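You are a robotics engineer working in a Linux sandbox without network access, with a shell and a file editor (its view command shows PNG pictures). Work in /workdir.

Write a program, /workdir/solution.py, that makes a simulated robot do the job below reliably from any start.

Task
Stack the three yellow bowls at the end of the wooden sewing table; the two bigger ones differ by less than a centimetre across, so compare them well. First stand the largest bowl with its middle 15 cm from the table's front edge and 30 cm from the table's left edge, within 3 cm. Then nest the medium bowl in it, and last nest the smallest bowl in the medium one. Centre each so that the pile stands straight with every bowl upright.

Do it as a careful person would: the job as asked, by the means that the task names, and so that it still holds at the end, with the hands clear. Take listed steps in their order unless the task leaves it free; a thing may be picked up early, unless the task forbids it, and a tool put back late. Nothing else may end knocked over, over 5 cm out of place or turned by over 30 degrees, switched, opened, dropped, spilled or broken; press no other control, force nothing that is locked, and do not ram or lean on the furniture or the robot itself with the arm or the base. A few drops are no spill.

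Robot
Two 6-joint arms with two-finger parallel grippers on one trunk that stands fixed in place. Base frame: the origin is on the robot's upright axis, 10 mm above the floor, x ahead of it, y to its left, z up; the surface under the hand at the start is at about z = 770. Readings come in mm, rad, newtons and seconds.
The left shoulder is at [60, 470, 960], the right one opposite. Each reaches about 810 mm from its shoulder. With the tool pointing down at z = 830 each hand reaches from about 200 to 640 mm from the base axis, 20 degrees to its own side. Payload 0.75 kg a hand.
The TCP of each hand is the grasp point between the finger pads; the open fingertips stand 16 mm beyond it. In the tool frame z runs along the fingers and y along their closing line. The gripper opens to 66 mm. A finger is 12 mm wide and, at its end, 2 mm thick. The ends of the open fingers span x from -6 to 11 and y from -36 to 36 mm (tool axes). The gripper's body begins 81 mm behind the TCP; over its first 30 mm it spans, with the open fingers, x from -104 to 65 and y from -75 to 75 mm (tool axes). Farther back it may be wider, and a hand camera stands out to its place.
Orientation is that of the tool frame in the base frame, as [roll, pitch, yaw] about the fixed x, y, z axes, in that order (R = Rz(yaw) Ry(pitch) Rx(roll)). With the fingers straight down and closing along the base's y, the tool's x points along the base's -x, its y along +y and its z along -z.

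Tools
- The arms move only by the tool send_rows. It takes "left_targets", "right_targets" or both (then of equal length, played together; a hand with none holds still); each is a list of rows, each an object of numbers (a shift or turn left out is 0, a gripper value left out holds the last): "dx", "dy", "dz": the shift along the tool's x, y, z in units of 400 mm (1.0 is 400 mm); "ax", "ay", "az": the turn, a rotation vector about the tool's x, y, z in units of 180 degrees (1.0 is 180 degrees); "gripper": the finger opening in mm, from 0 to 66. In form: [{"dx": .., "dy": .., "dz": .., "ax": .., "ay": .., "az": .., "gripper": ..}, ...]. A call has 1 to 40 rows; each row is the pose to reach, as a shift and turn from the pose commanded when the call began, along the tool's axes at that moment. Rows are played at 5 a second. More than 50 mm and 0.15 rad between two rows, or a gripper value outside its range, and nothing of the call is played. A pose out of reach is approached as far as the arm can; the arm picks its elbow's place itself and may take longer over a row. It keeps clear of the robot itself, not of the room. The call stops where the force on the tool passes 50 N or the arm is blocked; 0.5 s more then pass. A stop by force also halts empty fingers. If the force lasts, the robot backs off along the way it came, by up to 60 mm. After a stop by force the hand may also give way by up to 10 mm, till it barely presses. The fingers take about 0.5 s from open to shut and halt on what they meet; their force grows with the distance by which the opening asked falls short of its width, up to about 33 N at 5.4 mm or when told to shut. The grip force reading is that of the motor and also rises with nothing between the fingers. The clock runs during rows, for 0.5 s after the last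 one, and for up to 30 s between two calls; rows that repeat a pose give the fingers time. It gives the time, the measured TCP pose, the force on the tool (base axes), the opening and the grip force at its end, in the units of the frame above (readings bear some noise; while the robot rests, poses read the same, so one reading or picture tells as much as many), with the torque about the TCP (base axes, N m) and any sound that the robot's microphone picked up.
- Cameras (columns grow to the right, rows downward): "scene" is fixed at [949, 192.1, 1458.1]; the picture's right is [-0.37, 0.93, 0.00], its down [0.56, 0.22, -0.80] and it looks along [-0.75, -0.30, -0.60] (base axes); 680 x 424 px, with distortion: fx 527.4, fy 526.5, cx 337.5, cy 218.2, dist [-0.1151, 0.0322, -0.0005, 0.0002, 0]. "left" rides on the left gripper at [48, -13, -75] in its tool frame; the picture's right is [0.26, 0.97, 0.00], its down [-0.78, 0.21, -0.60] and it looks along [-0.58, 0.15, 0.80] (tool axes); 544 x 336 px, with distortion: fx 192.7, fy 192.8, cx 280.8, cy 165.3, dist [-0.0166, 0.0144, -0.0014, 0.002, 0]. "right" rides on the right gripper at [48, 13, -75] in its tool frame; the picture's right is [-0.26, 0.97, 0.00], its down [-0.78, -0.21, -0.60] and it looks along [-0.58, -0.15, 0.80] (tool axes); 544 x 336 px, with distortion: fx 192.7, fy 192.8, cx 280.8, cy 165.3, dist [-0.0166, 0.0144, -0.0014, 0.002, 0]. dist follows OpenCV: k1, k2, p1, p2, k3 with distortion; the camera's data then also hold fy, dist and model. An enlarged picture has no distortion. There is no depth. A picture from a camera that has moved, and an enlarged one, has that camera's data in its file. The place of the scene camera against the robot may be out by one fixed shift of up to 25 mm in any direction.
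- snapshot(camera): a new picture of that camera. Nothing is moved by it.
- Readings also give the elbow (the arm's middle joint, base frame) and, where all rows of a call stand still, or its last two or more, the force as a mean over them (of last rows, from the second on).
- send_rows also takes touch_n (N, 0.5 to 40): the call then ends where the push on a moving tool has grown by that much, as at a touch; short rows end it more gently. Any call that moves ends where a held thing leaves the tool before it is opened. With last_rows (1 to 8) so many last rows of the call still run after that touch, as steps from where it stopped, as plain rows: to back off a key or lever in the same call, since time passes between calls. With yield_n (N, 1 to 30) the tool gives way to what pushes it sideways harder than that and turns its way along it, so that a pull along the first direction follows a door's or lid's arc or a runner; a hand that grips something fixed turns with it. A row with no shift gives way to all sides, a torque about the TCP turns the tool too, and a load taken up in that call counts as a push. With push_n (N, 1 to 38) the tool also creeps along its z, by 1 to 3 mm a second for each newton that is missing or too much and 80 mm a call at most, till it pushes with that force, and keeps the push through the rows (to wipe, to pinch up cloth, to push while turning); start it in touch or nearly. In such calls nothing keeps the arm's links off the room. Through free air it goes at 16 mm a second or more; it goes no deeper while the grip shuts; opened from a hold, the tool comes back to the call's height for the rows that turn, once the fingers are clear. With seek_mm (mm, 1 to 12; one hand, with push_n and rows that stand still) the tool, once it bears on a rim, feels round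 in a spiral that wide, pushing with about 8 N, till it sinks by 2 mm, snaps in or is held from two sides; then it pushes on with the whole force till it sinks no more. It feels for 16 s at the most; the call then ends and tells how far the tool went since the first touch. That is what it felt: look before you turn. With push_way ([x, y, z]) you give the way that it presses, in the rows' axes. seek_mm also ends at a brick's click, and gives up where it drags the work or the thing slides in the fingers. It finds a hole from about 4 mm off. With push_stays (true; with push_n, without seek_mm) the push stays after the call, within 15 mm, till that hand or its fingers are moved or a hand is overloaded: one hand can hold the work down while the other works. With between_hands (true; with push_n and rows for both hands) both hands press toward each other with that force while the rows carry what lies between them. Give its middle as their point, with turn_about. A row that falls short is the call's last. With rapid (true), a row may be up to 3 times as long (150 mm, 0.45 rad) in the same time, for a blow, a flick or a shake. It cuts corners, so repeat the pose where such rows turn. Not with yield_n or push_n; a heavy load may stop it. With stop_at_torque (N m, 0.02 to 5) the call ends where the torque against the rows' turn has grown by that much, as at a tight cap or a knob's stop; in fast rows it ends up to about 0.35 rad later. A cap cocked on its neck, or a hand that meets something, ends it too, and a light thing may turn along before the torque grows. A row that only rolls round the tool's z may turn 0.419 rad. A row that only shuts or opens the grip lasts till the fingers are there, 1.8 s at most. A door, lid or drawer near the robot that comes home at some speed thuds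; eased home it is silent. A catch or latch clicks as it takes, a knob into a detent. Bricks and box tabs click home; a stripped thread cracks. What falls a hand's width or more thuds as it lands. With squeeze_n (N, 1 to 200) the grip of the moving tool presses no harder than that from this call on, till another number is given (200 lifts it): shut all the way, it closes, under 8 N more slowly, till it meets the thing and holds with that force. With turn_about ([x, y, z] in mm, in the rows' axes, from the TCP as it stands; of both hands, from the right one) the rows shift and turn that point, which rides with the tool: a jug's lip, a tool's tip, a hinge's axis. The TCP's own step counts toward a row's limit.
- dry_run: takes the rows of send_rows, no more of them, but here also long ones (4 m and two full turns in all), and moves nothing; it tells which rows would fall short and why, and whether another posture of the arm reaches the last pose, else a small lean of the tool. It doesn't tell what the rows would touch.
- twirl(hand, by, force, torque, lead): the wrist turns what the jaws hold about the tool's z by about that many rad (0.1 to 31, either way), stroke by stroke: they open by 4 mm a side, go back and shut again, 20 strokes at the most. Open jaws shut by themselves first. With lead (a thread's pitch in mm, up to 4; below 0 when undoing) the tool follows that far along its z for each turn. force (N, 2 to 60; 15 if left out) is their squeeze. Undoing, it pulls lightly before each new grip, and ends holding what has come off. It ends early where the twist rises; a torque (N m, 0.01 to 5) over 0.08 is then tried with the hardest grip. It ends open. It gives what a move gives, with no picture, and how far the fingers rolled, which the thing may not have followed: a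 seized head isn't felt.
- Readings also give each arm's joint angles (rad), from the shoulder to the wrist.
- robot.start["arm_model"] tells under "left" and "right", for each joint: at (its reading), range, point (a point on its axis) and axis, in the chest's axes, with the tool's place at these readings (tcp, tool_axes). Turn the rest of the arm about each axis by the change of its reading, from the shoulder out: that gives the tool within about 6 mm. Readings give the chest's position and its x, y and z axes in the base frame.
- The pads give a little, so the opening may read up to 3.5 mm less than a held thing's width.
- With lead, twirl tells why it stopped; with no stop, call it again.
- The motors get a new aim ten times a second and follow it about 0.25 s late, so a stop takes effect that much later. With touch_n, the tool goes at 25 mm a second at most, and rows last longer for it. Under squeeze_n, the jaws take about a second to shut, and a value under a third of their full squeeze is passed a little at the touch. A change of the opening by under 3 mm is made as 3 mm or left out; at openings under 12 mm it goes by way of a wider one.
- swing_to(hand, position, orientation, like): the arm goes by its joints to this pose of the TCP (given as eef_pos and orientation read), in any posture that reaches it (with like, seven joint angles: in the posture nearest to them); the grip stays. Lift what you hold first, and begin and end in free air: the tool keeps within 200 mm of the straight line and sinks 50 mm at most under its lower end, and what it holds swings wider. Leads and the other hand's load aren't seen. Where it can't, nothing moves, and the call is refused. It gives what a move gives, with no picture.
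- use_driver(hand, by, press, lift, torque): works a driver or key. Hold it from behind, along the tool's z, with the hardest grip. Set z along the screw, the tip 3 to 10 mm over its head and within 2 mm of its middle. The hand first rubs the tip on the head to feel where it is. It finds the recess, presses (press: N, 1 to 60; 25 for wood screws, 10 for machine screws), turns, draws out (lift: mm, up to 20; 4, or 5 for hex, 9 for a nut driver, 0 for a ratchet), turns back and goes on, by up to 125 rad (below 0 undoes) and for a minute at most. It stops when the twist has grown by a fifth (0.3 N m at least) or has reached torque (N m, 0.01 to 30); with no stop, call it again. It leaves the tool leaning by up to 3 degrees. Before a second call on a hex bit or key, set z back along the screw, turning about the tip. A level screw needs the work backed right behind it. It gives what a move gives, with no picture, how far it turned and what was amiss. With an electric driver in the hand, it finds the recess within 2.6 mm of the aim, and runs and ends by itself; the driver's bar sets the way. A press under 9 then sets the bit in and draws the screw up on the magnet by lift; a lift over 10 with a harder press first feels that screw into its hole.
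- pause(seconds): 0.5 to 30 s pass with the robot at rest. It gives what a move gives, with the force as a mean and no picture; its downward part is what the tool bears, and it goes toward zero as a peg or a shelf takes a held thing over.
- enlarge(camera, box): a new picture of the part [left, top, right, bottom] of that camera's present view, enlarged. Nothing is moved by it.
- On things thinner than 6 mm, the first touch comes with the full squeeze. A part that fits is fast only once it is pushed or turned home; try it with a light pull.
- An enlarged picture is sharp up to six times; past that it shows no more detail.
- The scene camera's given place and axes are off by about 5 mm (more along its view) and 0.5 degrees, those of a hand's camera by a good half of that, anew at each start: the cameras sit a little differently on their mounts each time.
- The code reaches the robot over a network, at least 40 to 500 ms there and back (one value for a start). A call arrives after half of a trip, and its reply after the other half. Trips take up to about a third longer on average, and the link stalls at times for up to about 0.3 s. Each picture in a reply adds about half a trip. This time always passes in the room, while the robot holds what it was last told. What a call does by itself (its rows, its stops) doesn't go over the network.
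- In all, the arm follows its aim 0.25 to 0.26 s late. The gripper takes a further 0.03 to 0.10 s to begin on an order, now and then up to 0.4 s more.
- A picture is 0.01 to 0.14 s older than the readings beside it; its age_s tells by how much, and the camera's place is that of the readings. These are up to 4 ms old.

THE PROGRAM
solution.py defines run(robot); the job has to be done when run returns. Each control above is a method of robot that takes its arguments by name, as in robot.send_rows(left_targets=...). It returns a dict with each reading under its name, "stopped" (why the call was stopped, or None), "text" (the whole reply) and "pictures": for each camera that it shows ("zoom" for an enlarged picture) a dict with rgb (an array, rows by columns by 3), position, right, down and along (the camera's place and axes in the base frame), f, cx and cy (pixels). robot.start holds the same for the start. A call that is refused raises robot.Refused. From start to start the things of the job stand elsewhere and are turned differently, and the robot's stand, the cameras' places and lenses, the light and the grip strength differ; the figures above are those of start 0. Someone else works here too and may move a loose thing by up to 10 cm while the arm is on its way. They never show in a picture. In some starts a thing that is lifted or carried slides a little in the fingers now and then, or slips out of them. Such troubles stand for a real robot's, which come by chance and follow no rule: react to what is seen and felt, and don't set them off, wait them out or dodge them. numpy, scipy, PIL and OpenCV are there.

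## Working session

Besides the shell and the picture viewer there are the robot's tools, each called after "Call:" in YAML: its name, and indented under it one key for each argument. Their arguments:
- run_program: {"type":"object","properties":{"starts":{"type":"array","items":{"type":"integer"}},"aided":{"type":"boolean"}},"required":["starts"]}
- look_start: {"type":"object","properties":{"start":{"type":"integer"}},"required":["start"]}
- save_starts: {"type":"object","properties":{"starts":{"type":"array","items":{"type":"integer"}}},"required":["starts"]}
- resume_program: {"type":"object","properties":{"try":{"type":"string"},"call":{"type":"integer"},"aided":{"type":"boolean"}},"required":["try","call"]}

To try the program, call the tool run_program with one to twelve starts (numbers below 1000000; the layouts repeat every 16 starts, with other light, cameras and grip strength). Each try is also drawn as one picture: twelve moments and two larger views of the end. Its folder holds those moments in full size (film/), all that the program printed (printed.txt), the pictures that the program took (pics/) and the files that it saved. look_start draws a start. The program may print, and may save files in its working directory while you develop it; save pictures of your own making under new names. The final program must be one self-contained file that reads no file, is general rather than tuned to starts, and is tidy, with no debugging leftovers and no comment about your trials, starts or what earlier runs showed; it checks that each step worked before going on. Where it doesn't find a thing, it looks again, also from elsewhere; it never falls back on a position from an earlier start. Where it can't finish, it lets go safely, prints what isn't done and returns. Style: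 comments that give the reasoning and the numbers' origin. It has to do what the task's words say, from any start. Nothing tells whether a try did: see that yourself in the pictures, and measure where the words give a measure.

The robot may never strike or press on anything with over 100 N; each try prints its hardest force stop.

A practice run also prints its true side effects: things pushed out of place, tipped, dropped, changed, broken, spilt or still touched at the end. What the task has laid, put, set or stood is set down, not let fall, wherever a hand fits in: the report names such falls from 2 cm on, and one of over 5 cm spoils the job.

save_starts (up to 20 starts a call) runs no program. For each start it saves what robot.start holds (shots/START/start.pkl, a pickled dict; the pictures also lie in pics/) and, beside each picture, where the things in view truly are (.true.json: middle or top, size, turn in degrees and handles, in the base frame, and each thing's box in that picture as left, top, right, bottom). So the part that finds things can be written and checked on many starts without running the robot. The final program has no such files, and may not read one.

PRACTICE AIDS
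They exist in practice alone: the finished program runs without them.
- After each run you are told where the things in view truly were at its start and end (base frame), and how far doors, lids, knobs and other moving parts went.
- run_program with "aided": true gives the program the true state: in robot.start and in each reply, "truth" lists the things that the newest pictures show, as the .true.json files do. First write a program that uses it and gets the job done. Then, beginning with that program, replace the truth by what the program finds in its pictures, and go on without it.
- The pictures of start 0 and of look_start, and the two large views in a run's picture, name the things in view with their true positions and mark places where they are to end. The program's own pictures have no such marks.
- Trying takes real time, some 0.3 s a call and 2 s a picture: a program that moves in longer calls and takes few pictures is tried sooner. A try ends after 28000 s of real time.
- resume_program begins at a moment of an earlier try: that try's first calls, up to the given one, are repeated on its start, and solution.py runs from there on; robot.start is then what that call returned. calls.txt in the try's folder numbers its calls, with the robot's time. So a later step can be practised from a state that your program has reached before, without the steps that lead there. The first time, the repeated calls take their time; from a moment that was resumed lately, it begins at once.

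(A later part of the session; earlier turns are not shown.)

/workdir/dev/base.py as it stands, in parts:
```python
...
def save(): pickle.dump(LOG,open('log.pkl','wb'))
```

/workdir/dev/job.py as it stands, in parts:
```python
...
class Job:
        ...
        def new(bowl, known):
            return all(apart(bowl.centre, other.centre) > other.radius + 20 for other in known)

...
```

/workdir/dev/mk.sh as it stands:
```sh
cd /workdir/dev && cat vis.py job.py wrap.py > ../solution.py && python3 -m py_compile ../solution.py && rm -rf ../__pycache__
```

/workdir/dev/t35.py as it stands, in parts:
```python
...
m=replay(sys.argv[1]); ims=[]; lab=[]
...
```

Call:
run_program:
  starts: [176,177,178,179,180,181,182,183,184,185]

```text
start 176: the program ran to its end; ended at 166 s after 123 calls; force stops 0; side effects: none; picture: runs/045_start176/film.png
truly, at the start (base frame, mm): large bowl middle [476.0, -225.0, 816.0], turned 89.0 degrees; sewing table top top [485.0, -1136.0, 770.0], turned -91.0 degrees; medium bowl middle [402.0, 156.0, 814.0], turned -141.0 degrees; small bowl middle [315.0, -245.0, 804.0], turned 105.0 degrees; hem piece middle [587.0, -36.0, 771.0], its own corners [[669.0, -111.0, 771.0], [675.0, 26.0, 771.0], [509.0, 37.0, 771.0], [502.0, -100.0, 772.0]], 100% lying open; presser feet drawer middle [421.0, 26.0, 625.0], slid to 55.1 (shut 0.0, open 328.0); marking chalk middle [567.0, -238.0, 774.0], turned 48.0 degrees
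truly, at the end (base frame, mm): large bowl middle [399.0, -39.0, 816.0], turned 89.0 degrees; sewing table top top [485.0, -1136.0, 770.0], turned -91.0 degrees; medium bowl middle [399.0, -39.0, 823.0], turned -145.0 degrees; small bowl middle [399.0, -43.0, 819.0], turned 68.0 degrees; pattern weight middle [581.0, -458.0, 789.0], turned 89.0 degrees; pattern weight middle [583.0, -338.0, 789.0], turned 89.0 degrees; pattern weight middle [602.0, -399.0, 789.0], turned 89.0 degrees; coat button middle [584.0, -298.0, 772.0], turned 112.0 degrees; marking chalk middle [567.0, -238.0, 774.0], turned 48.0 degrees; tracing sheet middle [597.0, -618.0, 770.0], its own corners [[685.0, -691.0, 770.0], [688.0, -551.0, 770.0], [508.0, -546.0, 770.0], [505.0, -686.0, 771.0]], 100% lying open
truly, parts that move: presser feet drawer slides from 0 (shut) to 328 (open) mm: 55.1 at the start, 55.1 to 55.1 on the way, 55.1 at the end; hand crank machine crank turns from 0 (shut) to 360 (open) degrees: 0 at the start, 0 to 0 on the way, 0 at the end; light pad key slides from 0 (shut) to 3 (open) mm: -0 at the start, -0 to -0 on the way, -0 at the end; hand crank machine bobbin drawer slides from 0 (shut) to 55 (open) mm: 0 at the start, 0 to 0 on the way, 0 at the end
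Done: the three bowls stand nested at their place.

start 177: the program ran to its end; ended at 190 s after 131 calls; force stops 0; side effects: none; picture: runs/045_start177/film.png
truly, at the start (base frame, mm): large bowl middle [504.0, -138.0, 832.0], turned 95.0 degrees; medium bowl middle [383.0, 243.0, 830.0], turned -1.0 degrees; small bowl middle [339.0, -162.0, 821.0], turned 122.0 degrees; hem piece middle [594.0, 63.0, 789.0], its own corners [[683.0, -4.0, 789.0], [675.0, 134.0, 790.0], [508.0, 127.0, 790.0], [516.0, -11.0, 790.0]], 100% lying open; quilt square middle [663.0, -734.0, 789.0], its own corners [[743.0, -806.0, 790.0], [734.0, -659.0, 789.0], [587.0, -664.0, 789.0], [596.0, -811.0, 789.0]], 100% lying open
truly, at the end (base frame, mm): large bowl middle [417.0, 42.0, 832.0], turned 93.0 degrees; sewing table top top [612.0, -1042.0, 788.0], turned -85.0 degrees; medium bowl middle [417.0, 42.0, 839.0], turned -9.0 degrees; small bowl middle [414.0, 41.0, 835.0], turned 68.0 degrees; pattern weight middle [634.0, -358.0, 807.0], turned 95.0 degrees; pattern weight middle [648.0, -296.0, 807.0], turned 95.0 degrees; tracing sheet middle [667.0, -516.0, 789.0], its own corners [[763.0, -578.0, 789.0], [751.0, -438.0, 789.0], [572.0, -454.0, 789.0], [584.0, -593.0, 789.0]], 100% lying open; pattern weight middle [623.0, -238.0, 807.0], turned 95.0 degrees
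truly, parts that move: hand crank machine crank turns from 0 (shut) to 360 (open) degrees: 0 at the start, 0 to 0 on the way, 0 at the end; hand crank machine bobbin drawer slides from 0 (shut) to 55 (open) mm: 0 at the start, 0 to 0 on the way, 0 at the end; zippers drawer slides from 0 (shut) to 328 (open) mm: 57.1 at the start, 57.1 to 57.1 on the way, 57.1 at the end
Setback: the bowl has slid toward the fingertips.
Done: the three bowls stand nested at their place.

start 178: the program ran to its end; ended at 203 s after 135 calls; force stops 0; side effects: none; picture: runs/045_start178/film.png
truly, at the start (base frame, mm): large bowl middle [448.0, -263.0, 826.0], turned 88.0 degrees; sewing table top top [451.0, -1173.0, 781.0], turned -92.0 degrees; medium bowl middle [358.0, 126.0, 824.0], turned -3.0 degrees; small bowl middle [299.0, -238.0, 815.0], turned 88.0 degrees; marking chalk middle [539.0, -276.0, 785.0], turned -132.0 degrees; hem piece middle [561.0, -73.0, 782.0], its own corners [[642.0, -150.0, 782.0], [649.0, -12.0, 782.0], [483.0, 0.0, 782.0], [475.0, -138.0, 783.0]], 100% lying open; coat button middle [556.0, -334.0, 784.0], turned 112.0 degrees; pattern weight middle [555.0, -376.0, 800.0], turned 88.0 degrees; presser feet drawer middle [416.0, -12.0, 637.0], slid to 33.3 (shut 0.0, open 328.0)
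truly, at the end (base frame, mm): large bowl middle [383.0, -60.0, 826.0], turned 112.0 degrees; sewing table top top [451.0, -1173.0, 781.0], turned -92.0 degrees; medium bowl middle [383.0, -60.0, 833.0], turned -16.0 degrees; small bowl middle [383.0, -56.0, 829.0], turned 39.0 degrees; pattern weight middle [551.0, -496.0, 800.0], turned 88.0 degrees; pattern weight middle [555.0, -376.0, 800.0], turned 88.0 degrees; pattern weight middle [573.0, -437.0, 800.0], turned 88.0 degrees; coat button middle [556.0, -334.0, 784.0], turned 112.0 degrees; marking chalk middle [539.0, -276.0, 785.0], turned -132.0 degrees; tracing sheet middle [567.0, -656.0, 782.0], its own corners [[654.0, -729.0, 781.0], [659.0, -589.0, 781.0], [479.0, -584.0, 781.0], [475.0, -724.0, 782.0]], 100% lying open
truly, parts that move: presser feet drawer slides from 0 (shut) to 328 (open) mm: 33.3 at the start, 33.3 to 33.3 on the way, 33.3 at the end; hand crank machine crank turns from 0 (shut) to 360 (open) degrees: 0 at the start, 0 to 0 on the way, 0 at the end; hand crank machine bobbin drawer slides from 0 (shut) to 55 (open) mm: 0 at the start, 0 to 0 on the way, 0 at the end; light pad key slides from 0 (shut) to 3 (open) mm: -0 at the start, -0 to -0 on the way, -0 at the end; hand crank machine needle bar slides from 0 (shut) to 24 (open) mm: 0 at the start, 0 to 0 on the way, 0 at the end
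Setback: the bowl is not where it was seen last.
Setback: the bowl has slid toward the fingertips.
Done: the three bowls stand nested at their place.

start 179: the program ran to its end; ended at 133 s after 101 calls; force stops 0; side effects: none; picture: runs/045_start179/film.png
truly, at the start (base frame, mm): large bowl middle [532.0, -122.0, 818.0], turned 95.0 degrees; medium bowl middle [394.0, 255.0, 816.0], turned 126.0 degrees; small bowl middle [368.0, -194.0, 807.0], turned -148.0 degrees; quilt square middle [691.0, -718.0, 775.0], its own corners [[771.0, -790.0, 776.0], [762.0, -643.0, 775.0], [615.0, -648.0, 775.0], [624.0, -795.0, 775.0]], 100% lying open
truly, at the end (base frame, mm): large bowl middle [433.0, 68.0, 818.0], turned 93.0 degrees; medium bowl middle [433.0, 68.0, 825.0], turned 119.0 degrees; small bowl middle [435.0, 71.0, 821.0], turned 171.0 degrees; pattern weight middle [661.0, -342.0, 793.0], turned 95.0 degrees
truly, parts that move: hand crank machine crank turns from 0 (shut) to 360 (open) degrees: 0 at the start, 0 to 0 on the way, 0 at the end; hand crank machine bobbin drawer slides from 0 (shut) to 55 (open) mm: 0 at the start, 0 to 0 on the way, 0 at the end
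Done: the three bowls stand nested at their place.

start 180: the program ran to its end; ended at 141 s after 112 calls; force stops 0; side effects: none; picture: runs/045_start180/film.png
truly, at the start (base frame, mm): large bowl middle [493.0, -201.0, 833.0], turned 85.0 degrees; medium bowl middle [434.0, 200.0, 831.0], turned -60.0 degrees; small bowl middle [336.0, -181.0, 822.0], turned 3.0 degrees; quilt square middle [547.0, -815.0, 790.0], its own corners [[614.0, -900.0, 791.0], [631.0, -753.0, 790.0], [485.0, -733.0, 790.0], [468.0, -880.0, 790.0]], 100% lying open; tracing sheet middle [589.0, -600.0, 790.0], its own corners [[673.0, -678.0, 790.0], [685.0, -538.0, 790.0], [506.0, -523.0, 790.0], [494.0, -662.0, 790.0]], 100% lying open; quilt square middle [532.0, -994.0, 790.0], its own corners [[598.0, -1079.0, 790.0], [615.0, -933.0, 791.0], [469.0, -912.0, 790.0], [453.0, -1059.0, 790.0]], 100% lying open
truly, at the end (base frame, mm): large bowl middle [438.0, -1.0, 833.0], turned 119.0 degrees; medium bowl middle [438.0, 0.0, 840.0], turned -61.0 degrees; small bowl middle [440.0, 2.0, 836.0], turned -37.0 degrees
truly, parts that move: hand crank machine crank turns from 0 (shut) to 360 (open) degrees: 0 at the start, 0 to 0 on the way, 0 at the end; hand crank machine bobbin drawer slides from 0 (shut) to 55 (open) mm: 0 at the start, 0 to 0 on the way, 0 at the end; hand crank machine needle bar slides from 0 (shut) to 24 (open) mm: 0 at the start, 0 to 0 on the way, 0 at the end; hand crank machine presser foot slides from 0 (shut) to 13 (open) mm: 0 at the start, 0 to 0 on the way, 0 at the end; hand crank machine foot lever turns from 0 (shut) to 50 (open) degrees: 0 at the start, 0 to 0 on the way, 0 at the end
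Setback: the bowl is not where it was seen last.
Done: the three bowls stand nested at their place.

start 181: the program ran to its end; ended at 139 s after 99 calls; force stops 0; side effects: none; picture: runs/045_start181/film.png
truly, at the start (base frame, mm): large bowl middle [487.0, -152.0, 834.0], turned 91.0 degrees; medium bowl middle [377.0, 230.0, 832.0], turned 109.0 degrees; small bowl middle [322.0, -202.0, 822.0], turned -104.0 degrees; hem piece middle [590.0, 43.0, 789.0], its own corners [[675.0, -30.0, 789.0], [676.0, 108.0, 789.0], [509.0, 112.0, 789.0], [508.0, -25.0, 790.0]], 100% lying open; marking chalk middle [579.0, -161.0, 792.0], turned -129.0 degrees; coat button middle [599.0, -219.0, 790.0], turned -65.0 degrees
truly, at the end (base frame, mm): large bowl middle [409.0, 39.0, 834.0], turned 93.0 degrees; medium bowl middle [409.0, 39.0, 841.0], turned 93.0 degrees; small bowl middle [411.0, 42.0, 837.0], turned -138.0 degrees
truly, parts that move: hand crank machine crank turns from 0 (shut) to 360 (open) degrees: 0 at the start, 0 to 0 on the way, 0 at the end; hand crank machine bobbin drawer slides from 0 (shut) to 55 (open) mm: 0 at the start, 0 to 0 on the way, 0 at the end; hand crank machine needle bar slides from 0 (shut) to 24 (open) mm: 0 at the start, 0 to 0 on the way, 0 at the end; hand crank machine foot lever turns from 0 (shut) to 50 (open) degrees: 0 at the start, 0 to 0 on the way, 0 at the end; hand crank machine presser foot slides from 0 (shut) to 13 (open) mm: 0 at the start, 0 to 0 on the way, 0 at the end; light pad key slides from 0 (shut) to 3 (open) mm: -0 at the start, -0 to -0 on the way, -0 at the end
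Done: the three bowls stand nested at their place.

start 182: the program ran to its end; ended at 447 s after 285 calls; force stops 0; side effects: none; picture: runs/045_start182/film.png
truly, at the start (base frame, mm): large bowl middle [473.0, -211.0, 829.0], turned 84.0 degrees; sewing table top top [402.0, -1118.0, 784.0], turned -96.0 degrees; medium bowl middle [442.0, 195.0, 827.0], turned -168.0 degrees; small bowl middle [322.0, -179.0, 818.0], turned 87.0 degrees; marking chalk middle [562.0, -231.0, 788.0], turned 43.0 degrees; coat button middle [574.0, -292.0, 787.0], turned -73.0 degrees; pattern weight middle [570.0, -332.0, 803.0], turned 84.0 degrees; pattern weight middle [583.0, -394.0, 803.0], turned 84.0 degrees; pattern weight middle [557.0, -451.0, 803.0], turned 84.0 degrees; hem piece middle [600.0, -31.0, 785.0], its own corners [[674.0, -114.0, 785.0], [693.0, 23.0, 786.0], [528.0, 48.0, 786.0], [509.0, -88.0, 786.0]], 100% lying open; thread spool middle [805.0, -207.0, 1071.0], turned 176.0 degrees
truly, at the end (base frame, mm): large bowl middle [415.0, -7.0, 829.0], turned 81.0 degrees; sewing table top top [402.0, -1118.0, 784.0], turned -96.0 degrees; medium bowl middle [415.0, -7.0, 836.0], turned -176.0 degrees; small bowl middle [412.0, -6.0, 832.0], turned -4.0 degrees; pattern weight middle [557.0, -451.0, 803.0], turned 84.0 degrees; pattern weight middle [583.0, -394.0, 803.0], turned 84.0 degrees; pattern weight middle [570.0, -332.0, 803.0], turned 84.0 degrees; tracing sheet middle [559.0, -613.0, 785.0], its own corners [[641.0, -692.0, 785.0], [656.0, -553.0, 785.0], [477.0, -533.0, 785.0], [462.0, -672.0, 785.0]], 100% lying open; coat button middle [574.0, -292.0, 787.0], turned -73.0 degrees; marking chalk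 middle [562.0, -231.0, 788.0], turned 43.0 degrees
truly, parts that move: hand crank machine crank turns from 0 (shut) to 360 (open) degrees: 0 at the start, 0 to 0 on the way, 0 at the end; hand crank machine bobbin drawer slides from 0 (shut) to 55 (open) mm: 0 at the start, 0 to 0 on the way, 0 at the end; light pad key slides from 0 (shut) to 3 (open) mm: -0 at the start, -0 to -0 on the way, -0 at the end; hand crank machine needle bar slides from 0 (shut) to 24 (open) mm: 0 at the start, 0 to 0 on the way, 0 at the end; hand crank machine feed dog slides from -3 (shut) to 3 (open) mm: 0 at the start, 0 to 0 on the way, 0 at the end; hand crank machine foot lever turns from 0 (shut) to 50 (open) degrees: 0 at the start, 0 to 0 on the way, 0 at the end; hand crank machine presser foot slides from 0 (shut) to 13 (open) mm: 0 at the start, 0 to 0 on the way, 0 at the end
Setback: the bowl is not where it was seen last.
Setback: the bowl hangs askew in the fingers.
Setback: the bowl hangs askew in the fingers.
Setback: the bowl is not in the fingers.
Setback: the bowl is not in the fingers.
Done: the three bowls stand nested at their place.

start 183: the program ran to its end; ended at 142 s after 99 calls; force stops 0; side effects: none; picture: runs/045_start183/film.png
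truly, at the start (base frame, mm): large bowl middle [466.0, -230.0, 818.0], turned 91.0 degrees; sewing table top top [512.0, -1140.0, 773.0], turned -89.0 degrees; medium bowl middle [355.0, 153.0, 816.0], turned -83.0 degrees; small bowl middle [302.0, -246.0, 806.0], turned -70.0 degrees; marking chalk middle [557.0, -239.0, 777.0], turned -130.0 degrees; pattern weight middle [578.0, -338.0, 792.0], turned 91.0 degrees; coat button middle [577.0, -298.0, 775.0], turned 115.0 degrees; hem piece middle [569.0, -36.0, 773.0], its own corners [[654.0, -108.0, 773.0], [655.0, 29.0, 774.0], [488.0, 33.0, 774.0], [487.0, -104.0, 774.0]], 100% lying open; pattern weight middle [599.0, -398.0, 792.0], turned 91.0 degrees; pattern weight middle [580.0, -458.0, 792.0], turned 91.0 degrees
truly, at the end (base frame, mm): large bowl middle [377.0, -54.0, 818.0], turned 94.0 degrees; sewing table top top [512.0, -1140.0, 773.0], turned -89.0 degrees; medium bowl middle [377.0, -54.0, 825.0], turned -88.0 degrees; small bowl middle [378.0, -53.0, 821.0], turned -114.0 degrees; pattern weight middle [580.0, -458.0, 792.0], turned 91.0 degrees; pattern weight middle [578.0, -338.0, 792.0], turned 91.0 degrees; pattern weight middle [599.0, -398.0, 792.0], turned 91.0 degrees; coat button middle [577.0, -298.0, 775.0], turned 115.0 degrees; marking chalk middle [557.0, -239.0, 777.0], turned -130.0 degrees; tracing sheet middle [603.0, -618.0, 773.0], its own corners [[694.0, -686.0, 773.0], [691.0, -546.0, 773.0], [511.0, -550.0, 773.0], [514.0, -690.0, 773.0]], 100% lying open
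truly, parts that move: hand crank machine crank turns from 0 (shut) to 360 (open) degrees: 0 at the start, 0 to 0 on the way, 0 at the end; light pad key slides from 0 (shut) to 3 (open) mm: -0 at the start, -0 to -0 on the way, -0 at the end; hand crank machine bobbin drawer slides from 0 (shut) to 55 (open) mm: 0 at the start, 0 to 0 on the way, 0 at the end; hand crank machine foot lever turns from 0 (shut) to 50 (open) degrees: 0 at the start, 0 to 0 on the way, 0 at the end; hand crank machine presser foot slides from 0 (shut) to 13 (open) mm: 0 at the start, 0 to 0 on the way, 0 at the end
Done: the three bowls stand nested at their place.

start 184: the program ran to its end; ended at 201 s after 148 calls; force stops 0; side effects: none; picture: runs/045_start184/film.png
truly, at the start (base frame, mm): large bowl middle [512.0, -182.0, 821.0], turned 84.0 degrees; sewing table top top [445.0, -1090.0, 775.0], turned -96.0 degrees; medium bowl middle [476.0, 222.0, 819.0], turned -68.0 degrees; small bowl middle [365.0, -146.0, 809.0], turned 84.0 degrees; marking chalk middle [601.0, -202.0, 779.0], turned -137.0 degrees; pattern weight middle [610.0, -303.0, 794.0], turned 84.0 degrees; coat button middle [614.0, -263.0, 777.0], turned 107.0 degrees; pattern weight middle [623.0, -365.0, 794.0], turned 84.0 degrees; pattern weight middle [597.0, -422.0, 794.0], turned 84.0 degrees; hem piece middle [638.0, -2.0, 775.0], its own corners [[713.0, -84.0, 776.0], [732.0, 52.0, 776.0], [567.0, 77.0, 776.0], [548.0, -59.0, 777.0]], 100% lying open
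truly, at the end (base frame, mm): large bowl middle [453.0, 10.0, 821.0], turned 101.0 degrees; sewing table top top [445.0, -1090.0, 775.0], turned -96.0 degrees; medium bowl middle [453.0, 10.0, 828.0], turned -75.0 degrees; small bowl middle [456.0, 13.0, 824.0], turned 7.0 degrees; pattern weight middle [597.0, -422.0, 794.0], turned 84.0 degrees; pattern weight middle [623.0, -365.0, 794.0], turned 84.0 degrees; tracing sheet middle [600.0, -584.0, 775.0], its own corners [[682.0, -663.0, 775.0], [697.0, -524.0, 775.0], [518.0, -504.0, 775.0], [503.0, -644.0, 776.0]], 100% lying open; pattern weight middle [610.0, -303.0, 794.0], turned 84.0 degrees; coat button middle [614.0, -263.0, 777.0], turned 107.0 degrees
truly, parts that move: hand crank machine crank turns from 0 (shut) to 360 (open) degrees: 0 at the start, 0 to 0 on the way, 0 at the end; hand crank machine bobbin drawer slides from 0 (shut) to 55 (open) mm: 0 at the start, 0 to 0 on the way, 0 at the end; light pad key slides from 0 (shut) to 3 (open) mm: -0 at the start, -0 to -0 on the way, -0 at the end; hand crank machine needle bar slides from 0 (shut) to 24 (open) mm: 0 at the start, 0 to 0 on the way, 0 at the end; hand crank machine feed dog slides from -3 (shut) to 3 (open) mm: 0 at the start, 0 to 0 on the way, 0 at the end; hand crank machine foot lever turns from 0 (shut) to 50 (open) degrees: 0 at the start, 0 to 0 on the way, 0 at the end; hand crank machine presser foot slides from 0 (shut) to 13 (open) mm: 0 at the start, 0 to 0 on the way, 0 at the end
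Setback: the bowl has slid toward the fingertips.
Setback: the bowl has slid toward the fingertips.
Done: the three bowls stand nested at their place.

start 185: the program ran to its end; ended at 136 s after 103 calls; force stops 0; side effects: none; picture: runs/045_start185/film.png
truly, at the start (base frame, mm): large bowl middle [463.0, -224.0, 833.0], turned 84.0 degrees; sewing table top top [395.0, -1131.0, 788.0], turned -96.0 degrees; medium bowl middle [418.0, 176.0, 831.0], turned 27.0 degrees; small bowl middle [307.0, -180.0, 822.0], turned -178.0 degrees; marking chalk middle [552.0, -244.0, 792.0], turned -137.0 degrees; coat button middle [565.0, -305.0, 790.0], turned 107.0 degrees; pattern weight middle [560.0, -345.0, 807.0], turned 84.0 degrees; pattern weight middle [574.0, -407.0, 807.0], turned 84.0 degrees; pattern weight middle [547.0, -464.0, 807.0], turned 84.0 degrees; hem piece middle [589.0, -44.0, 789.0], its own corners [[664.0, -126.0, 789.0], [683.0, 10.0, 789.0], [518.0, 35.0, 789.0], [499.0, -101.0, 790.0]], 100% lying open
truly, at the end (base frame, mm): large bowl middle [395.0, -23.0, 833.0], turned 108.0 degrees; sewing table top top [395.0, -1131.0, 788.0], turned -96.0 degrees; medium bowl middle [395.0, -23.0, 840.0], turned 10.0 degrees; small bowl middle [397.0, -20.0, 836.0], turned 152.0 degrees; pattern weight middle [547.0, -464.0, 807.0], turned 84.0 degrees; pattern weight middle [574.0, -407.0, 807.0], turned 84.0 degrees; pattern weight middle [560.0, -345.0, 807.0], turned 84.0 degrees; coat button middle [565.0, -305.0, 790.0], turned 107.0 degrees; tracing sheet middle [550.0, -625.0, 789.0], its own corners [[632.0, -705.0, 788.0], [647.0, -565.0, 788.0], [468.0, -546.0, 788.0], [453.0, -685.0, 789.0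]], 100% lying open; marking chalk middle [552.0, -244.0, 792.0], turned -137.0 degrees
truly, parts that move: hand crank machine crank turns from 0 (shut) to 360 (open) degrees: 0 at the start, 0 to 0 on the way, 0 at the end; presser feet drawer slides from 0 (shut) to 328 (open) mm: 27.4 at the start, 27.4 to 27.4 on the way, 27.4 at the end; hand crank machine bobbin drawer slides from 0 (shut) to 55 (open) mm: 0 at the start, 0 to 0 on the way, 0 at the end; light pad key slides from 0 (shut) to 3 (open) mm: -0 at the start, -0 to -0 on the way, -0 at the end; hand crank machine needle bar slides from 0 (shut) to 24 (open) mm: 0 at the start, 0 to 0 on the way, 0 at the end; hand crank machine foot lever turns from 0 (shut) to 50 (open) degrees: 0 at the start, 0 to 0 on the way, 0 at the end; hand crank machine presser foot slides from 0 (shut) to 13 (open) mm: 0 at the start, 0 to 0 on the way, 0 at the end
Done: the three bowls stand nested at their place.
```

View /workdir/runs/045_start182/film.png

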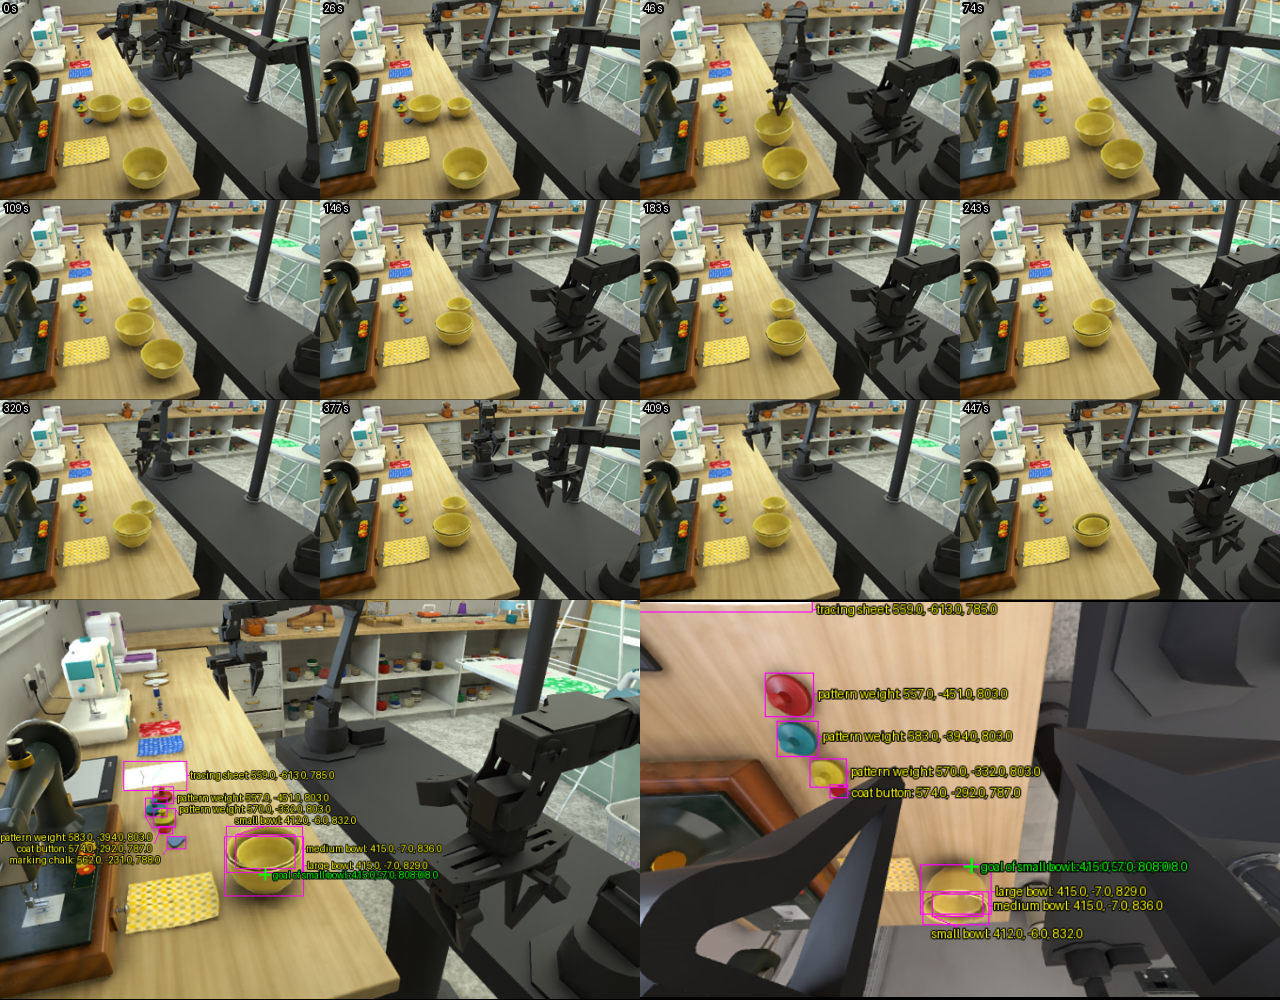

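```bash
cd /workdir/runs/045_start182; ls pics | grep png | sed 's/.png//' | tr '\n' ' '; echo; awk '{printf "%s:%s ", $1, substr($4,1,2)}' calls.txt
```

```text
000_left 000_right 000_scene 004_scene 005_zoom 006_zoom 007_zoom 008_zoom 010_right 014_left 017_left 019_left 021_scene 022_zoom 023_zoom 024_zoom 025_zoom 026_scene 028_scene 029_zoom 030_zoom 031_zoom 034_right 037_right 039_right 043_right 046_right 055_scene 056_zoom 057_zoom 058_zoom 062_left 064_left 068_scene 069_zoom 070_zoom 071_zoom 075_scene 076_zoom 077_zoom 081_scene 082_zoom 083_zoom 087_right 092_right 098_left 100_left 102_left 106_left 108_left 112_left 114_left 123_scene 124_zoom 125_zoom 128_right 131_right 133_right 136_right 138_right 142_right 151_scene 152_zoom 153_zoom 156_scene 157_zoom 160_scene 161_zoom 164_right 169_left 171_left 173_left 177_left 180_left 188_scene 189_zoom 190_zoom 193_right 195_right 197_right 201_right 203_right 206_right 215_scene 216_zoom 217_zoom 220_scene 221_zoom 222_zoom 225_scene 226_zoom 227_zoom 230_right 235_right 239_right 241_right 243_right 250_scene 251_zoom 252_zoom 255_right 257_right 259_right 262_right 268_scene 269_zoom 270_zoom 273_scene 274_zoom 275_zoom 278_scene 279_zoom 280_zoom 283_right 287_right 292_right 294_right 296_right 299_right 301_right 304_right 307_right 315_scene 316_zoom 317_zoom 
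1:se 2:se 3:sn 4:en 5:en 6:en 7:en 8:se 9:sn 10:se 11:se 12:sn 13:se 14:sn 15:se 16:sn 17:se 18:sn 19:en 20:en 21:en 22:en 23:sn 24:se 25:sn 26:en 27:en 28:en 29:dr 30:se 31:sn 32:se 33:sn 34:se 35:sn 36:se 37:se 38:sn 39:dr 40:se 41:sn 42:se 43:se 44:se 45:se 46:se 47:se 48:sn 49:en 50:en 51:en 52:dr 53:se 54:sn 55:se 56:sn 57:se 58:se 59:sn 60:en 61:en 62:en 63:se 64:se 65:sn 66:en 67:en 68:se 69:se 70:sn 71:en 72:en 73:dr 74:se 75:sn 76:se 77:dr 78:se 79:sn 80:se 81:dr 82:se 83:sn 84:se 85:sn 86:se 87:sn 88:se 89:se 90:sn 91:se 92:sn 93:se 94:se 95:sn 96:se 97:sn 98:se 99:se 100:se 101:se 102:se 103:se 104:sn 105:en 106:en 107:dr 108:se 109:sn 110:se 111:sn 112:se 113:sn 114:se 115:se 116:sn 117:se 118:sn 119:se 120:se 121:sn 122:se 123:se 124:se 125:se 126:se 127:se 128:se 129:sn 130:en 131:en 132:se 133:se 134:sn 135:en 136:se 137:se 138:sn 139:en 140:dr 141:se 142:sn 143:se 144:dr 145:se 146:sn 147:se 148:sn 149:se 150:sn 151:se 152:se 153:sn 154:dr 155:se 156:sn 157:se 158:se 159:se 160:se 161:se 162:se 163:sn 164:en 165:en 166:dr 167:se 168:sn 169:se 170:sn 171:se 172:sn 173:se 174:se 175:sn 176:se 177:sn 178:se 179:se 180:sn 181:se 182:se 183:se 184:se 185:se 186:se 187:se 188:sn 189:en 190:en 191:se 192:se 193:sn 194:en 195:en 196:se 197:se 198:sn 199:en 200:en 201:dr 202:se 203:sn 204:se 205:dr 206:se 207:sn 208:se 209:dr 210:se 211:sn 212:se 213:sn 214:se 215:sn 216:se 217:se 218:se 219:se 220:se 221:sn 222:en 223:en 224:dr 225:se 226:sn 227:se 228:sn 229:se 230:sn 231:se 232:se 233:sn 234:se 235:se 236:se 237:se 238:sn 239:en 240:en 241:se 242:se 243:sn 244:en 245:en 246:se 247:se 248:sn 249:en 250:en 251:dr 252:se 253:sn 254:se 255:dr 256:se 257:sn 258:se 259:dr 260:se 261:sn 262:se 263:sn 264:se 265:sn 266:se 267:se 268:sn 269:se 270:sn 271:se 272:se 273:sn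 274:se 275:sn 276:se 277:se 278:se 279:se 280:se 281:se 282:se 283:sn 284:en 285:en 
```

```bash
cd /workdir/runs/045_start182/pics; python3 - <<'P'
from PIL import Image
n=['136_right','138_right','142_right','201_right','203_right','206_right','299_right','301_right','304_right']
W=Image.new('RGB',(544*3,336*3))
for i,k in enumerate(n): W.paste(Image.open(k+'.png'),(544*(i%3),336*(i//3)))
W.save('/tmp/m.png')
P
cat /workdir/dev/t35.py | head -50; cat /workdir/dev/mkrun.py; cat /workdir/dev/wrap.py | head -120
```

```text
from rp import *
import vis
np.set_printoptions(precision=1,suppress=True)
m=replay(sys.argv[1]); ims=[]; lab=[]
for n in map(int,sys.argv[2:]):
    F=[f for f in m.FITS if f['n']==n and f['who']=='best_fit']
    for f in F: b=f['fit']; print(n,b.centre,np.degrees(b.axis[:2]),round(b.match,2),round(b.score,2),round(b.seen,2))
    for f in (F[0],F[-1]):
        im=f['view'].rgb[...,::-1].copy(); v=f['view']; v.maps=np.dstack([v.maps[...,:2],np.ones_like(v.maps[...,0])]); draw(im,v,f['fit']); ims.append(im); lab.append(n)
mont(ims,2,'a.png',lab)
# usage: mkrun.py run:start [pre.py] ; builds a solution that goes on with the job from a resumed moment
import pickle,re,sys,numpy as np
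from rp import rundir
d=rundir(sys.argv[1]); L=pickle.load(open(d+'/log.pkl','rb')); yaw=pickle.load(open('goals.pkl','rb'))[int(d.split('start')[-1])%16][1]
v=[float(x) for x in re.findall(r'-?\d+\.?\d*',[l for l in open(d+'/log.txt') if l.startswith('SURVEY')][0])]
pre=open(sys.argv[2]).read() if len(sys.argv)>2 else ''
open('../solution.py','w').write(''.join(open(f).read() for f in('vis.py','job.py','wrap.py'))+f'''
MODEL={L[0][2]['arm_model']!r}
_ji=Job.__init__
def _j(s,robot):
    _ji(s,robot); s.goal=np.array({v[:3]}); s.table=s.goal[2]; s.radii={v[3:6]}; s.scene_shift=np.array({v[6:9]}); s.edges=rotation({float(yaw)}*UP).T[:2]
    s.watched=[s.goal+[x,y,50] for x,y in((0,0),(0,190),(-80,-200),(80,-190))]
Job.__init__=_j
_lk=Arm.look
Arm.look=lambda s,table=None:_lk(s,{v[2]} if s.wood is None else table)
{pre}
_r2=run
def run(robot):
    st=dict(robot.pause(seconds=0.5)); st['arm_model']=MODEL; st['pictures']=robot.snapshot(camera='scene')['pictures']
    class R:
        start=st; replay=None
        def __getattr__(s,n): return getattr(robot,n)
    _r2(R())
''')


# ---------------- development wrapper ----------------
import pickle, sys, traceback
np.set_printoptions(precision=1, suppress=True, linewidth=200)
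LOG = []; FITS = []; STATE = {'T': {}, 'n': 0, 'r': None, 'cam': None}
class Spy:
    def __init__(s, robot):
        s._r = robot; s.start = robot.start; s.Refused = robot.Refused; s._rec('start', {}, robot.start)
    def _rec(s, name, kw, r):
        d = dict(r); d['pictures'] = {c: {k: v for k, v in p.items() if k != 'rgb'} for c, p in (r.get('pictures') or {}).items()}
        LOG.append((name, kw, d)); STATE['n'] = len(LOG) - 1
        if 'left_eef_pos' in r: STATE['r'] = r
        if d['pictures']:
            STATE['cam'] = list(d['pictures'])[0]
            if r.get('truth'):
                for t in r['truth']:
                    if t['name'].endswith('bowl'):
                        o = STATE['T'].get(t['name'])
                        if o is None or o['centre'] != t['centre'] or o['tilt'] != t['tilt']:
                            print(f"      TRUE {t['name'][0]} {np.array(t['centre']).astype(int)} tilt {t['tilt']} foot {t['centre'][2]-t['size'][2]/2:.0f} R {(t['size'][0]+t['size'][1])/4}")
                        STATE['T'][t['name']] = t
        if name == 'send_rows':
            h = 'left' if 'left_targets' in kw else 'right'
            f = sys._getframe(2); tgt = f.f_locals.get('position')
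            who = '<'.join(x.name for x in traceback.extract_stack()[-4:-6:-1])
            print(f"{STATE['n']:3d} t{r['t']:.0f} {h[0]} {who} n{len(kw[h+'_targets'])} at {np.array(r[h+'_eef_pos']).round().astype(int)} err {np.array(r[h+'_eef_pos'])-tgt if tgt is not None else ''} w{r[h+'_grip_width']} F{np.array(r[h+'_contact_force']).round().astype(int)}", r['stopped'] or '', 'REACH' if 'out of reach' in r['text'] else '', [l for l in r['text'].split('\n') if 'sound' in l.lower() or 'thud' in l] or '')
    def __getattr__(s, name):
        f = getattr(s._r, name)
        def call(**kw):
            r = f(**kw); s._rec(name, kw, r); return r
        return call
_fit = fit_bowl
def fit_bowl(view, guess, freedoms, *a, **kw):
    b = _fit(view, guess, freedoms, *a, **kw)
    f = sys._getframe(1)
    while f.f_code.co_name.startswith('<'): f = f.f_back
    who = f.f_code.co_name
    FITS.append(dict(n=STATE['n'], who=who, view=view, guess=guess, fit=b, pos=view.position.copy(), axes=view.axes.copy(), freedoms=freedoms, T=dict(STATE['T'])))
    s = ''
    if STATE['T']:
        mid = b.centre - b.axis * (HEIGHT * b.radius / 2 - 0.75)
        t = min(STATE['T'].values(), key=lambda t: np.linalg.norm(mid - t['centre']) + 15 * abs((t['size'][0] + t['size'][1]) / 4 - b.radius))
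        s = f"{t['name'][0]} err {mid - t['centre']}"
    if who == 'fit' and guess.match > 0 and f.f_back.f_code.co_name == 'inspect_load': who = 'load'
    if who not in ('find_bowls', 'seek_bowl', 'examine', 'fit', 'best_fit'):
        print(f"   {STATE['n']:3d} fit {who} {b.centre} R{b.radius:.1f} tilt {np.degrees(b.axis[:2])} d {b.centre-guess.centre} m{b.match:.2f} s{b.seen:.2f}", s)
    return b
_run = run
def run(robot):
    real = getattr(robot, 'replay', None) is not True
    keep = sys.stdout
    if real: sys.stdout = open('log.txt', 'w')
    try: _run(Spy(robot))
    except Exception: print(traceback.format_exc())
    if real:
        sys.stdout.close(); sys.stdout = keep
        pickle.dump(LOG, open('log.pkl', 'wb'))
        print(''.join(l for l in open('log.txt') if l[0].isalpha())[-600:])
_survey = Job.survey
def _s(self, *a, **k):
    r = _survey(self, *a, **k); print('SURVEY goal', self.goal, 'radii', np.array(self.radii), 'shift', self.scene_shift); return r
Job.survey = _s
_fc = find_corner
def find_corner(*a):
    r = _fc(*a); print('      corner goal', r[0] + 150 * r[1][0] - 300 * r[1][1], round(r[2])); return r
_il = Arm.inspect_load
def inspect_load(self, *a, **k):
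    r = _il(self, *a, **k); print(f'      depth {(self.load.centre - [0, 0, TIP]) @ self.load.axis:.0f}'); return r
Arm.inspect_load = inspect_load
_vi = View.__init__
def _v(self, picture, *a, **k):
    _vi(self, picture, *a, **k); self.rgb = picture['rgb']
View.__init__ = _v
_rel = Arm.release
def release(self):
    if STATE['T']: self.robot.snapshot(camera=self.name)
    return _rel(self)
Arm.release = release
_ts = Job.take_stock
def _t(self):
    r = _ts(self); print('      stock', [(b.centre[:2].round().astype(int).tolist(), round(b.radius, 1), b.holds, bool(b.tipped)) for b in r]); return r
Job.take_stock = _t
_sb = seek_bowl
def seek_bowl(v, g):
    b = _sb(v, g); print(f"   {STATE['n']:3d} fit seek {b.centre} R{b.radius:.1f} tilt {np.degrees(b.axis[:2])} d {b.centre-g.centre} m{b.match:.2f} s{b.seen:.2f}"); return b
_ex = Job.examine
def _e(self, g):
    b = _ex(self, g); print("    examine None") if b is None else print(f"   {STATE['n']:3d} fit examine {b.centre} R{b.radius:.1f} axis {100*b.axis} d {b.centre-g.centre} m{b.match:.2f} s{b.seen:.2f}"); return b
Job.examine = _e
_fk = find_cocked
def find_cocked(*a):
    b = _fk(*a)
    if b: print(f"   {STATE['n']:3d} cocked {b.centre} R{b.radius:.1f} axis {100*b.axis} m{b.match:.2f} s{b.seen:.2f}")
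    return b
```

View /tmp/m.png

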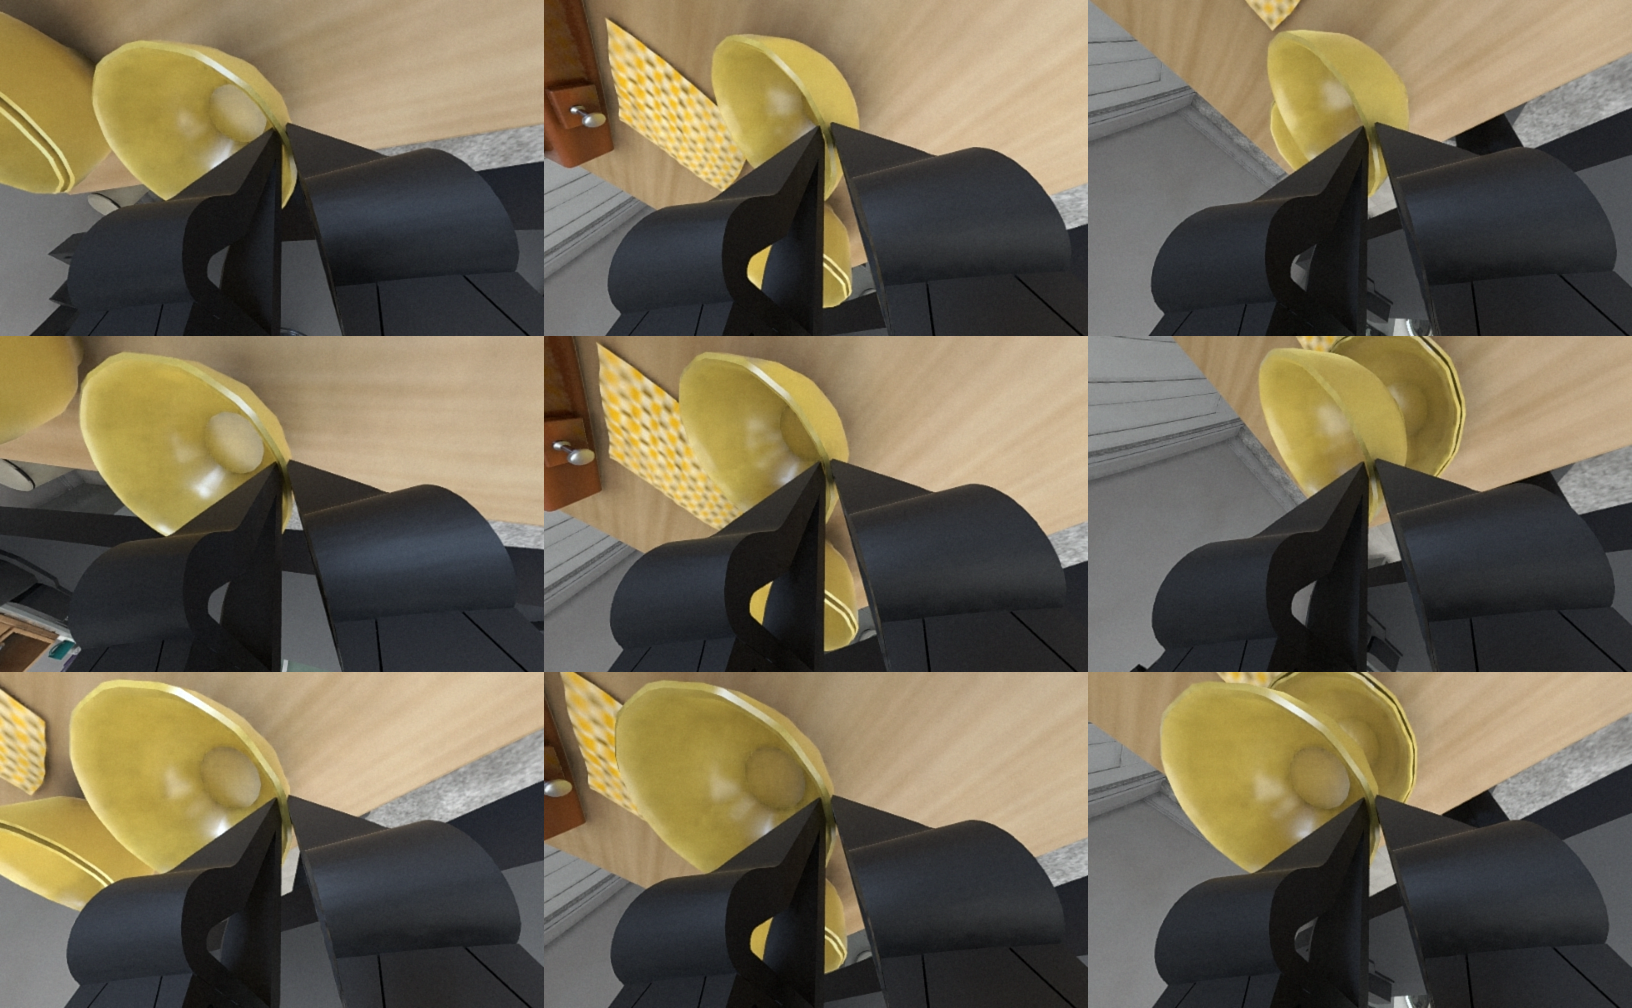

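```bash
cd /workdir; sh dev/mk.sh; cat dev/F.sh dev/K.sh; cat dev/t36.py; cat dev/rp.py
```

```text
sh /workdir/dev/lg.sh $1 $2 $3 "$4" | grep -v 'fit fit\|best_fit' | sed -e 's/ R[0-9.]* / /' -e 's/ d \[[^]]*\]//' | cut -c1-112 | head -60
d=/workdir/runs/$(printf %03d ${1%%:*})_start${1##*:}
grep -E "${3:-TRUE|exam| cocked|Setback|sight|set_up|REACH|stopped}" $d/log.txt | tr -s ' ' | sed -e 's/ d \[[^]]*\]//' -e 's/ F\[[^]]*\]//' -e 's/ R *[0-9][0-9.]*//' | cut -c1-100 | head -$2
# present inspect_load on the recorded in-hand pictures, against truth
from rp import *
from multiprocessing import Pool
import os
np.set_printoptions(precision=0,suppress=True)
c=load('/tmp/cur.py')
def data(r):
    f='/tmp/il_'+r
    if os.path.exists(f): return pickle.load(open(f,'rb'))
    m=replay(r); o=[]; seen=set()
    for x in m.FITS:
        if x['who'] in('sight','inspect_load','best_fit','fit') and x['n'] not in seen and m.R.L[x['n']][1].get('camera') in('left','right'):
            n=x['n']; seen.add(n); rd=[l[2] for l in m.R.L[:n] if 'left_eef_pos' in l[2]][-1]; h=m.R.L[n][1]['camera']
            pic=m.R.get(n)['pictures'][h]; turn=x['axes'].T@np.array([pic[k] for k in('right','down','along')]); p=np.array(rd[h+'_eef_pos'])
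            o.append(dict(n=n,who=x['who'],rd=rd,h=h,pic=pic if x['who']!='sight' else None,wood=x['view'].wood,T=x['T'],turn=turn,fit=(x['fit'].centre,x['fit'].radius,x['fit'].axis)))
    o=(m.R.L[0][2],o); pickle.dump(o,open(f,'wb')); return o
def one(r):
    st,D=data(r); out=[]
    for d in D:
        class R:
            start=st
            def snapshot(s,camera): return dict(pictures={camera:d['pic']})
        a=c.Arm(R(),d['h']); a.read(d['rd']); a.wood=d['wood']; a.skew=a.plane(a.position).T@c.rotation_vector(d['turn'])
        def err(b):
            t=min(d['T'].values(),key=lambda t:np.linalg.norm(b.middle-t['centre'])+15*abs((t['size'][0]+t['size'][1])/4-b.radius)) if d['who']=='sight' else d['T'][name]
            return b.middle-t['centre'],t
        if d['who']=='sight': b=c.Bowl(*d['fit']); a.note_load(b); ld=a.load; e0,t=err(b); name=t['name']; continue
        a.load=ld
        try: a.inspect_load(); ld=a.load; e,t=err(a.held()); e=e-e0; out.append((np.linalg.norm(e[:2]),abs(e[2]),r,d['n'],name[0],e,round(c.degrees_between(a.held().axis,c.UP)),t['tilt']))
        except c.Setback: out.append((99,99,r,d['n'],name[0],d['T'][name]['tilt']))
    return out
R=['30:21','30:19','30:30','30:92','30:83']+[f'34:{s}' for s in(163,165,167,168,169)]+[f'37:{s}' for s in(0,1,2,5)]+sys.argv[1:]
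with Pool(2) as P: o=sum(P.map(one,R),[])
a=np.array([x[:2] for x in o]); print(len(a),np.percentile(a,[50,90,97],axis=0).T.round(1).tolist())
for x in sorted(o,key=lambda x:-np.hypot(*x[:2]))[:8]+[x for x in o if x[-1]>9]: print(*x[2:])
import pickle, cv2, numpy as np, glob, sys, io, contextlib, types
from mont import mont
from common import dots
class Replay:
    replay=True
    class Refused(Exception): pass
    def __init__(s,d):
        s.d=d; s.L=pickle.load(open(d+'/log.pkl','rb')); s.i=0
        nums=sorted({f.split('/')[-1].split('_')[0] for f in glob.glob(d+'/pics/*.png')},key=int); s.num=dict(zip([i for i,l in enumerate(s.L) if l[2]['pictures']],nums)); s.start=s.get(0)
    def get(s,i):
        r=dict(s.L[i][2]); r['pictures']={c:dict(p,rgb=cv2.imread(f'{s.d}/pics/{s.num[i]}_{c}.png')[...,::-1].copy()) for c,p in r['pictures'].items()}; return r
    def __getattr__(s,name):
        def call(**kw):
            s.i+=1
            if s.i>=len(s.L) or s.L[s.i][0]!=name: raise KeyboardInterrupt(f'diverged at {s.i} {name}')
            return s.get(s.i)
        return call
def rundir(n): a,b=str(n).split(':'); return f'/workdir/runs/{int(a):03d}_start{b}'
def load(src):
    m=types.ModuleType('sol'); exec(compile(open(src).read(),src,'exec'),m.__dict__); return m
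def replay(n,src=None,quiet=True):
    d=rundir(n); m=load(src or d+'/solution.py'); m.R=Replay(d)
    with contextlib.redirect_stdout(io.StringIO() if quiet else sys.stdout):
        try: m.run(m.R)
        except KeyboardInterrupt as e: print(e)
    return m
def draw(im,v,b):
    import vis
    o=np.arange(-2.5,2.6,.5); P,_,st,s=vis.evidence(v,b,o); f=st.max(1)>.25; s=s[:,5]
    for uv,ff,ss in zip(v.project(P),f,s): dots(im,[uv],(0,160,0) if ff and ss else (0,0,255) if ss else (255,0,0),2)
def show(m,ns,cols=3,out='a.png'):
    ims=[]
    for n in ns:
        im=cv2.imread(glob.glob(f'{m.R.d}/pics/{m.R.num[n]}_*.png')[0])
        im0=im.copy()
        for f in m.FITS:
            if f['view'].rgb.shape==im.shape and (f['view'].rgb[...,::-1]==im0).all():
                v=f['view']; v.position,v.axes=f['pos'],f['axes']; draw(im,v,f['fit'])
        ims.append(cv2.resize(im,(544,336),interpolation=cv2.INTER_AREA))
    mont(ims,cols,out,ns)
if __name__=='__main__':
    show(replay(sys.argv[1]),[int(x) for x in sys.argv[2:]])
```

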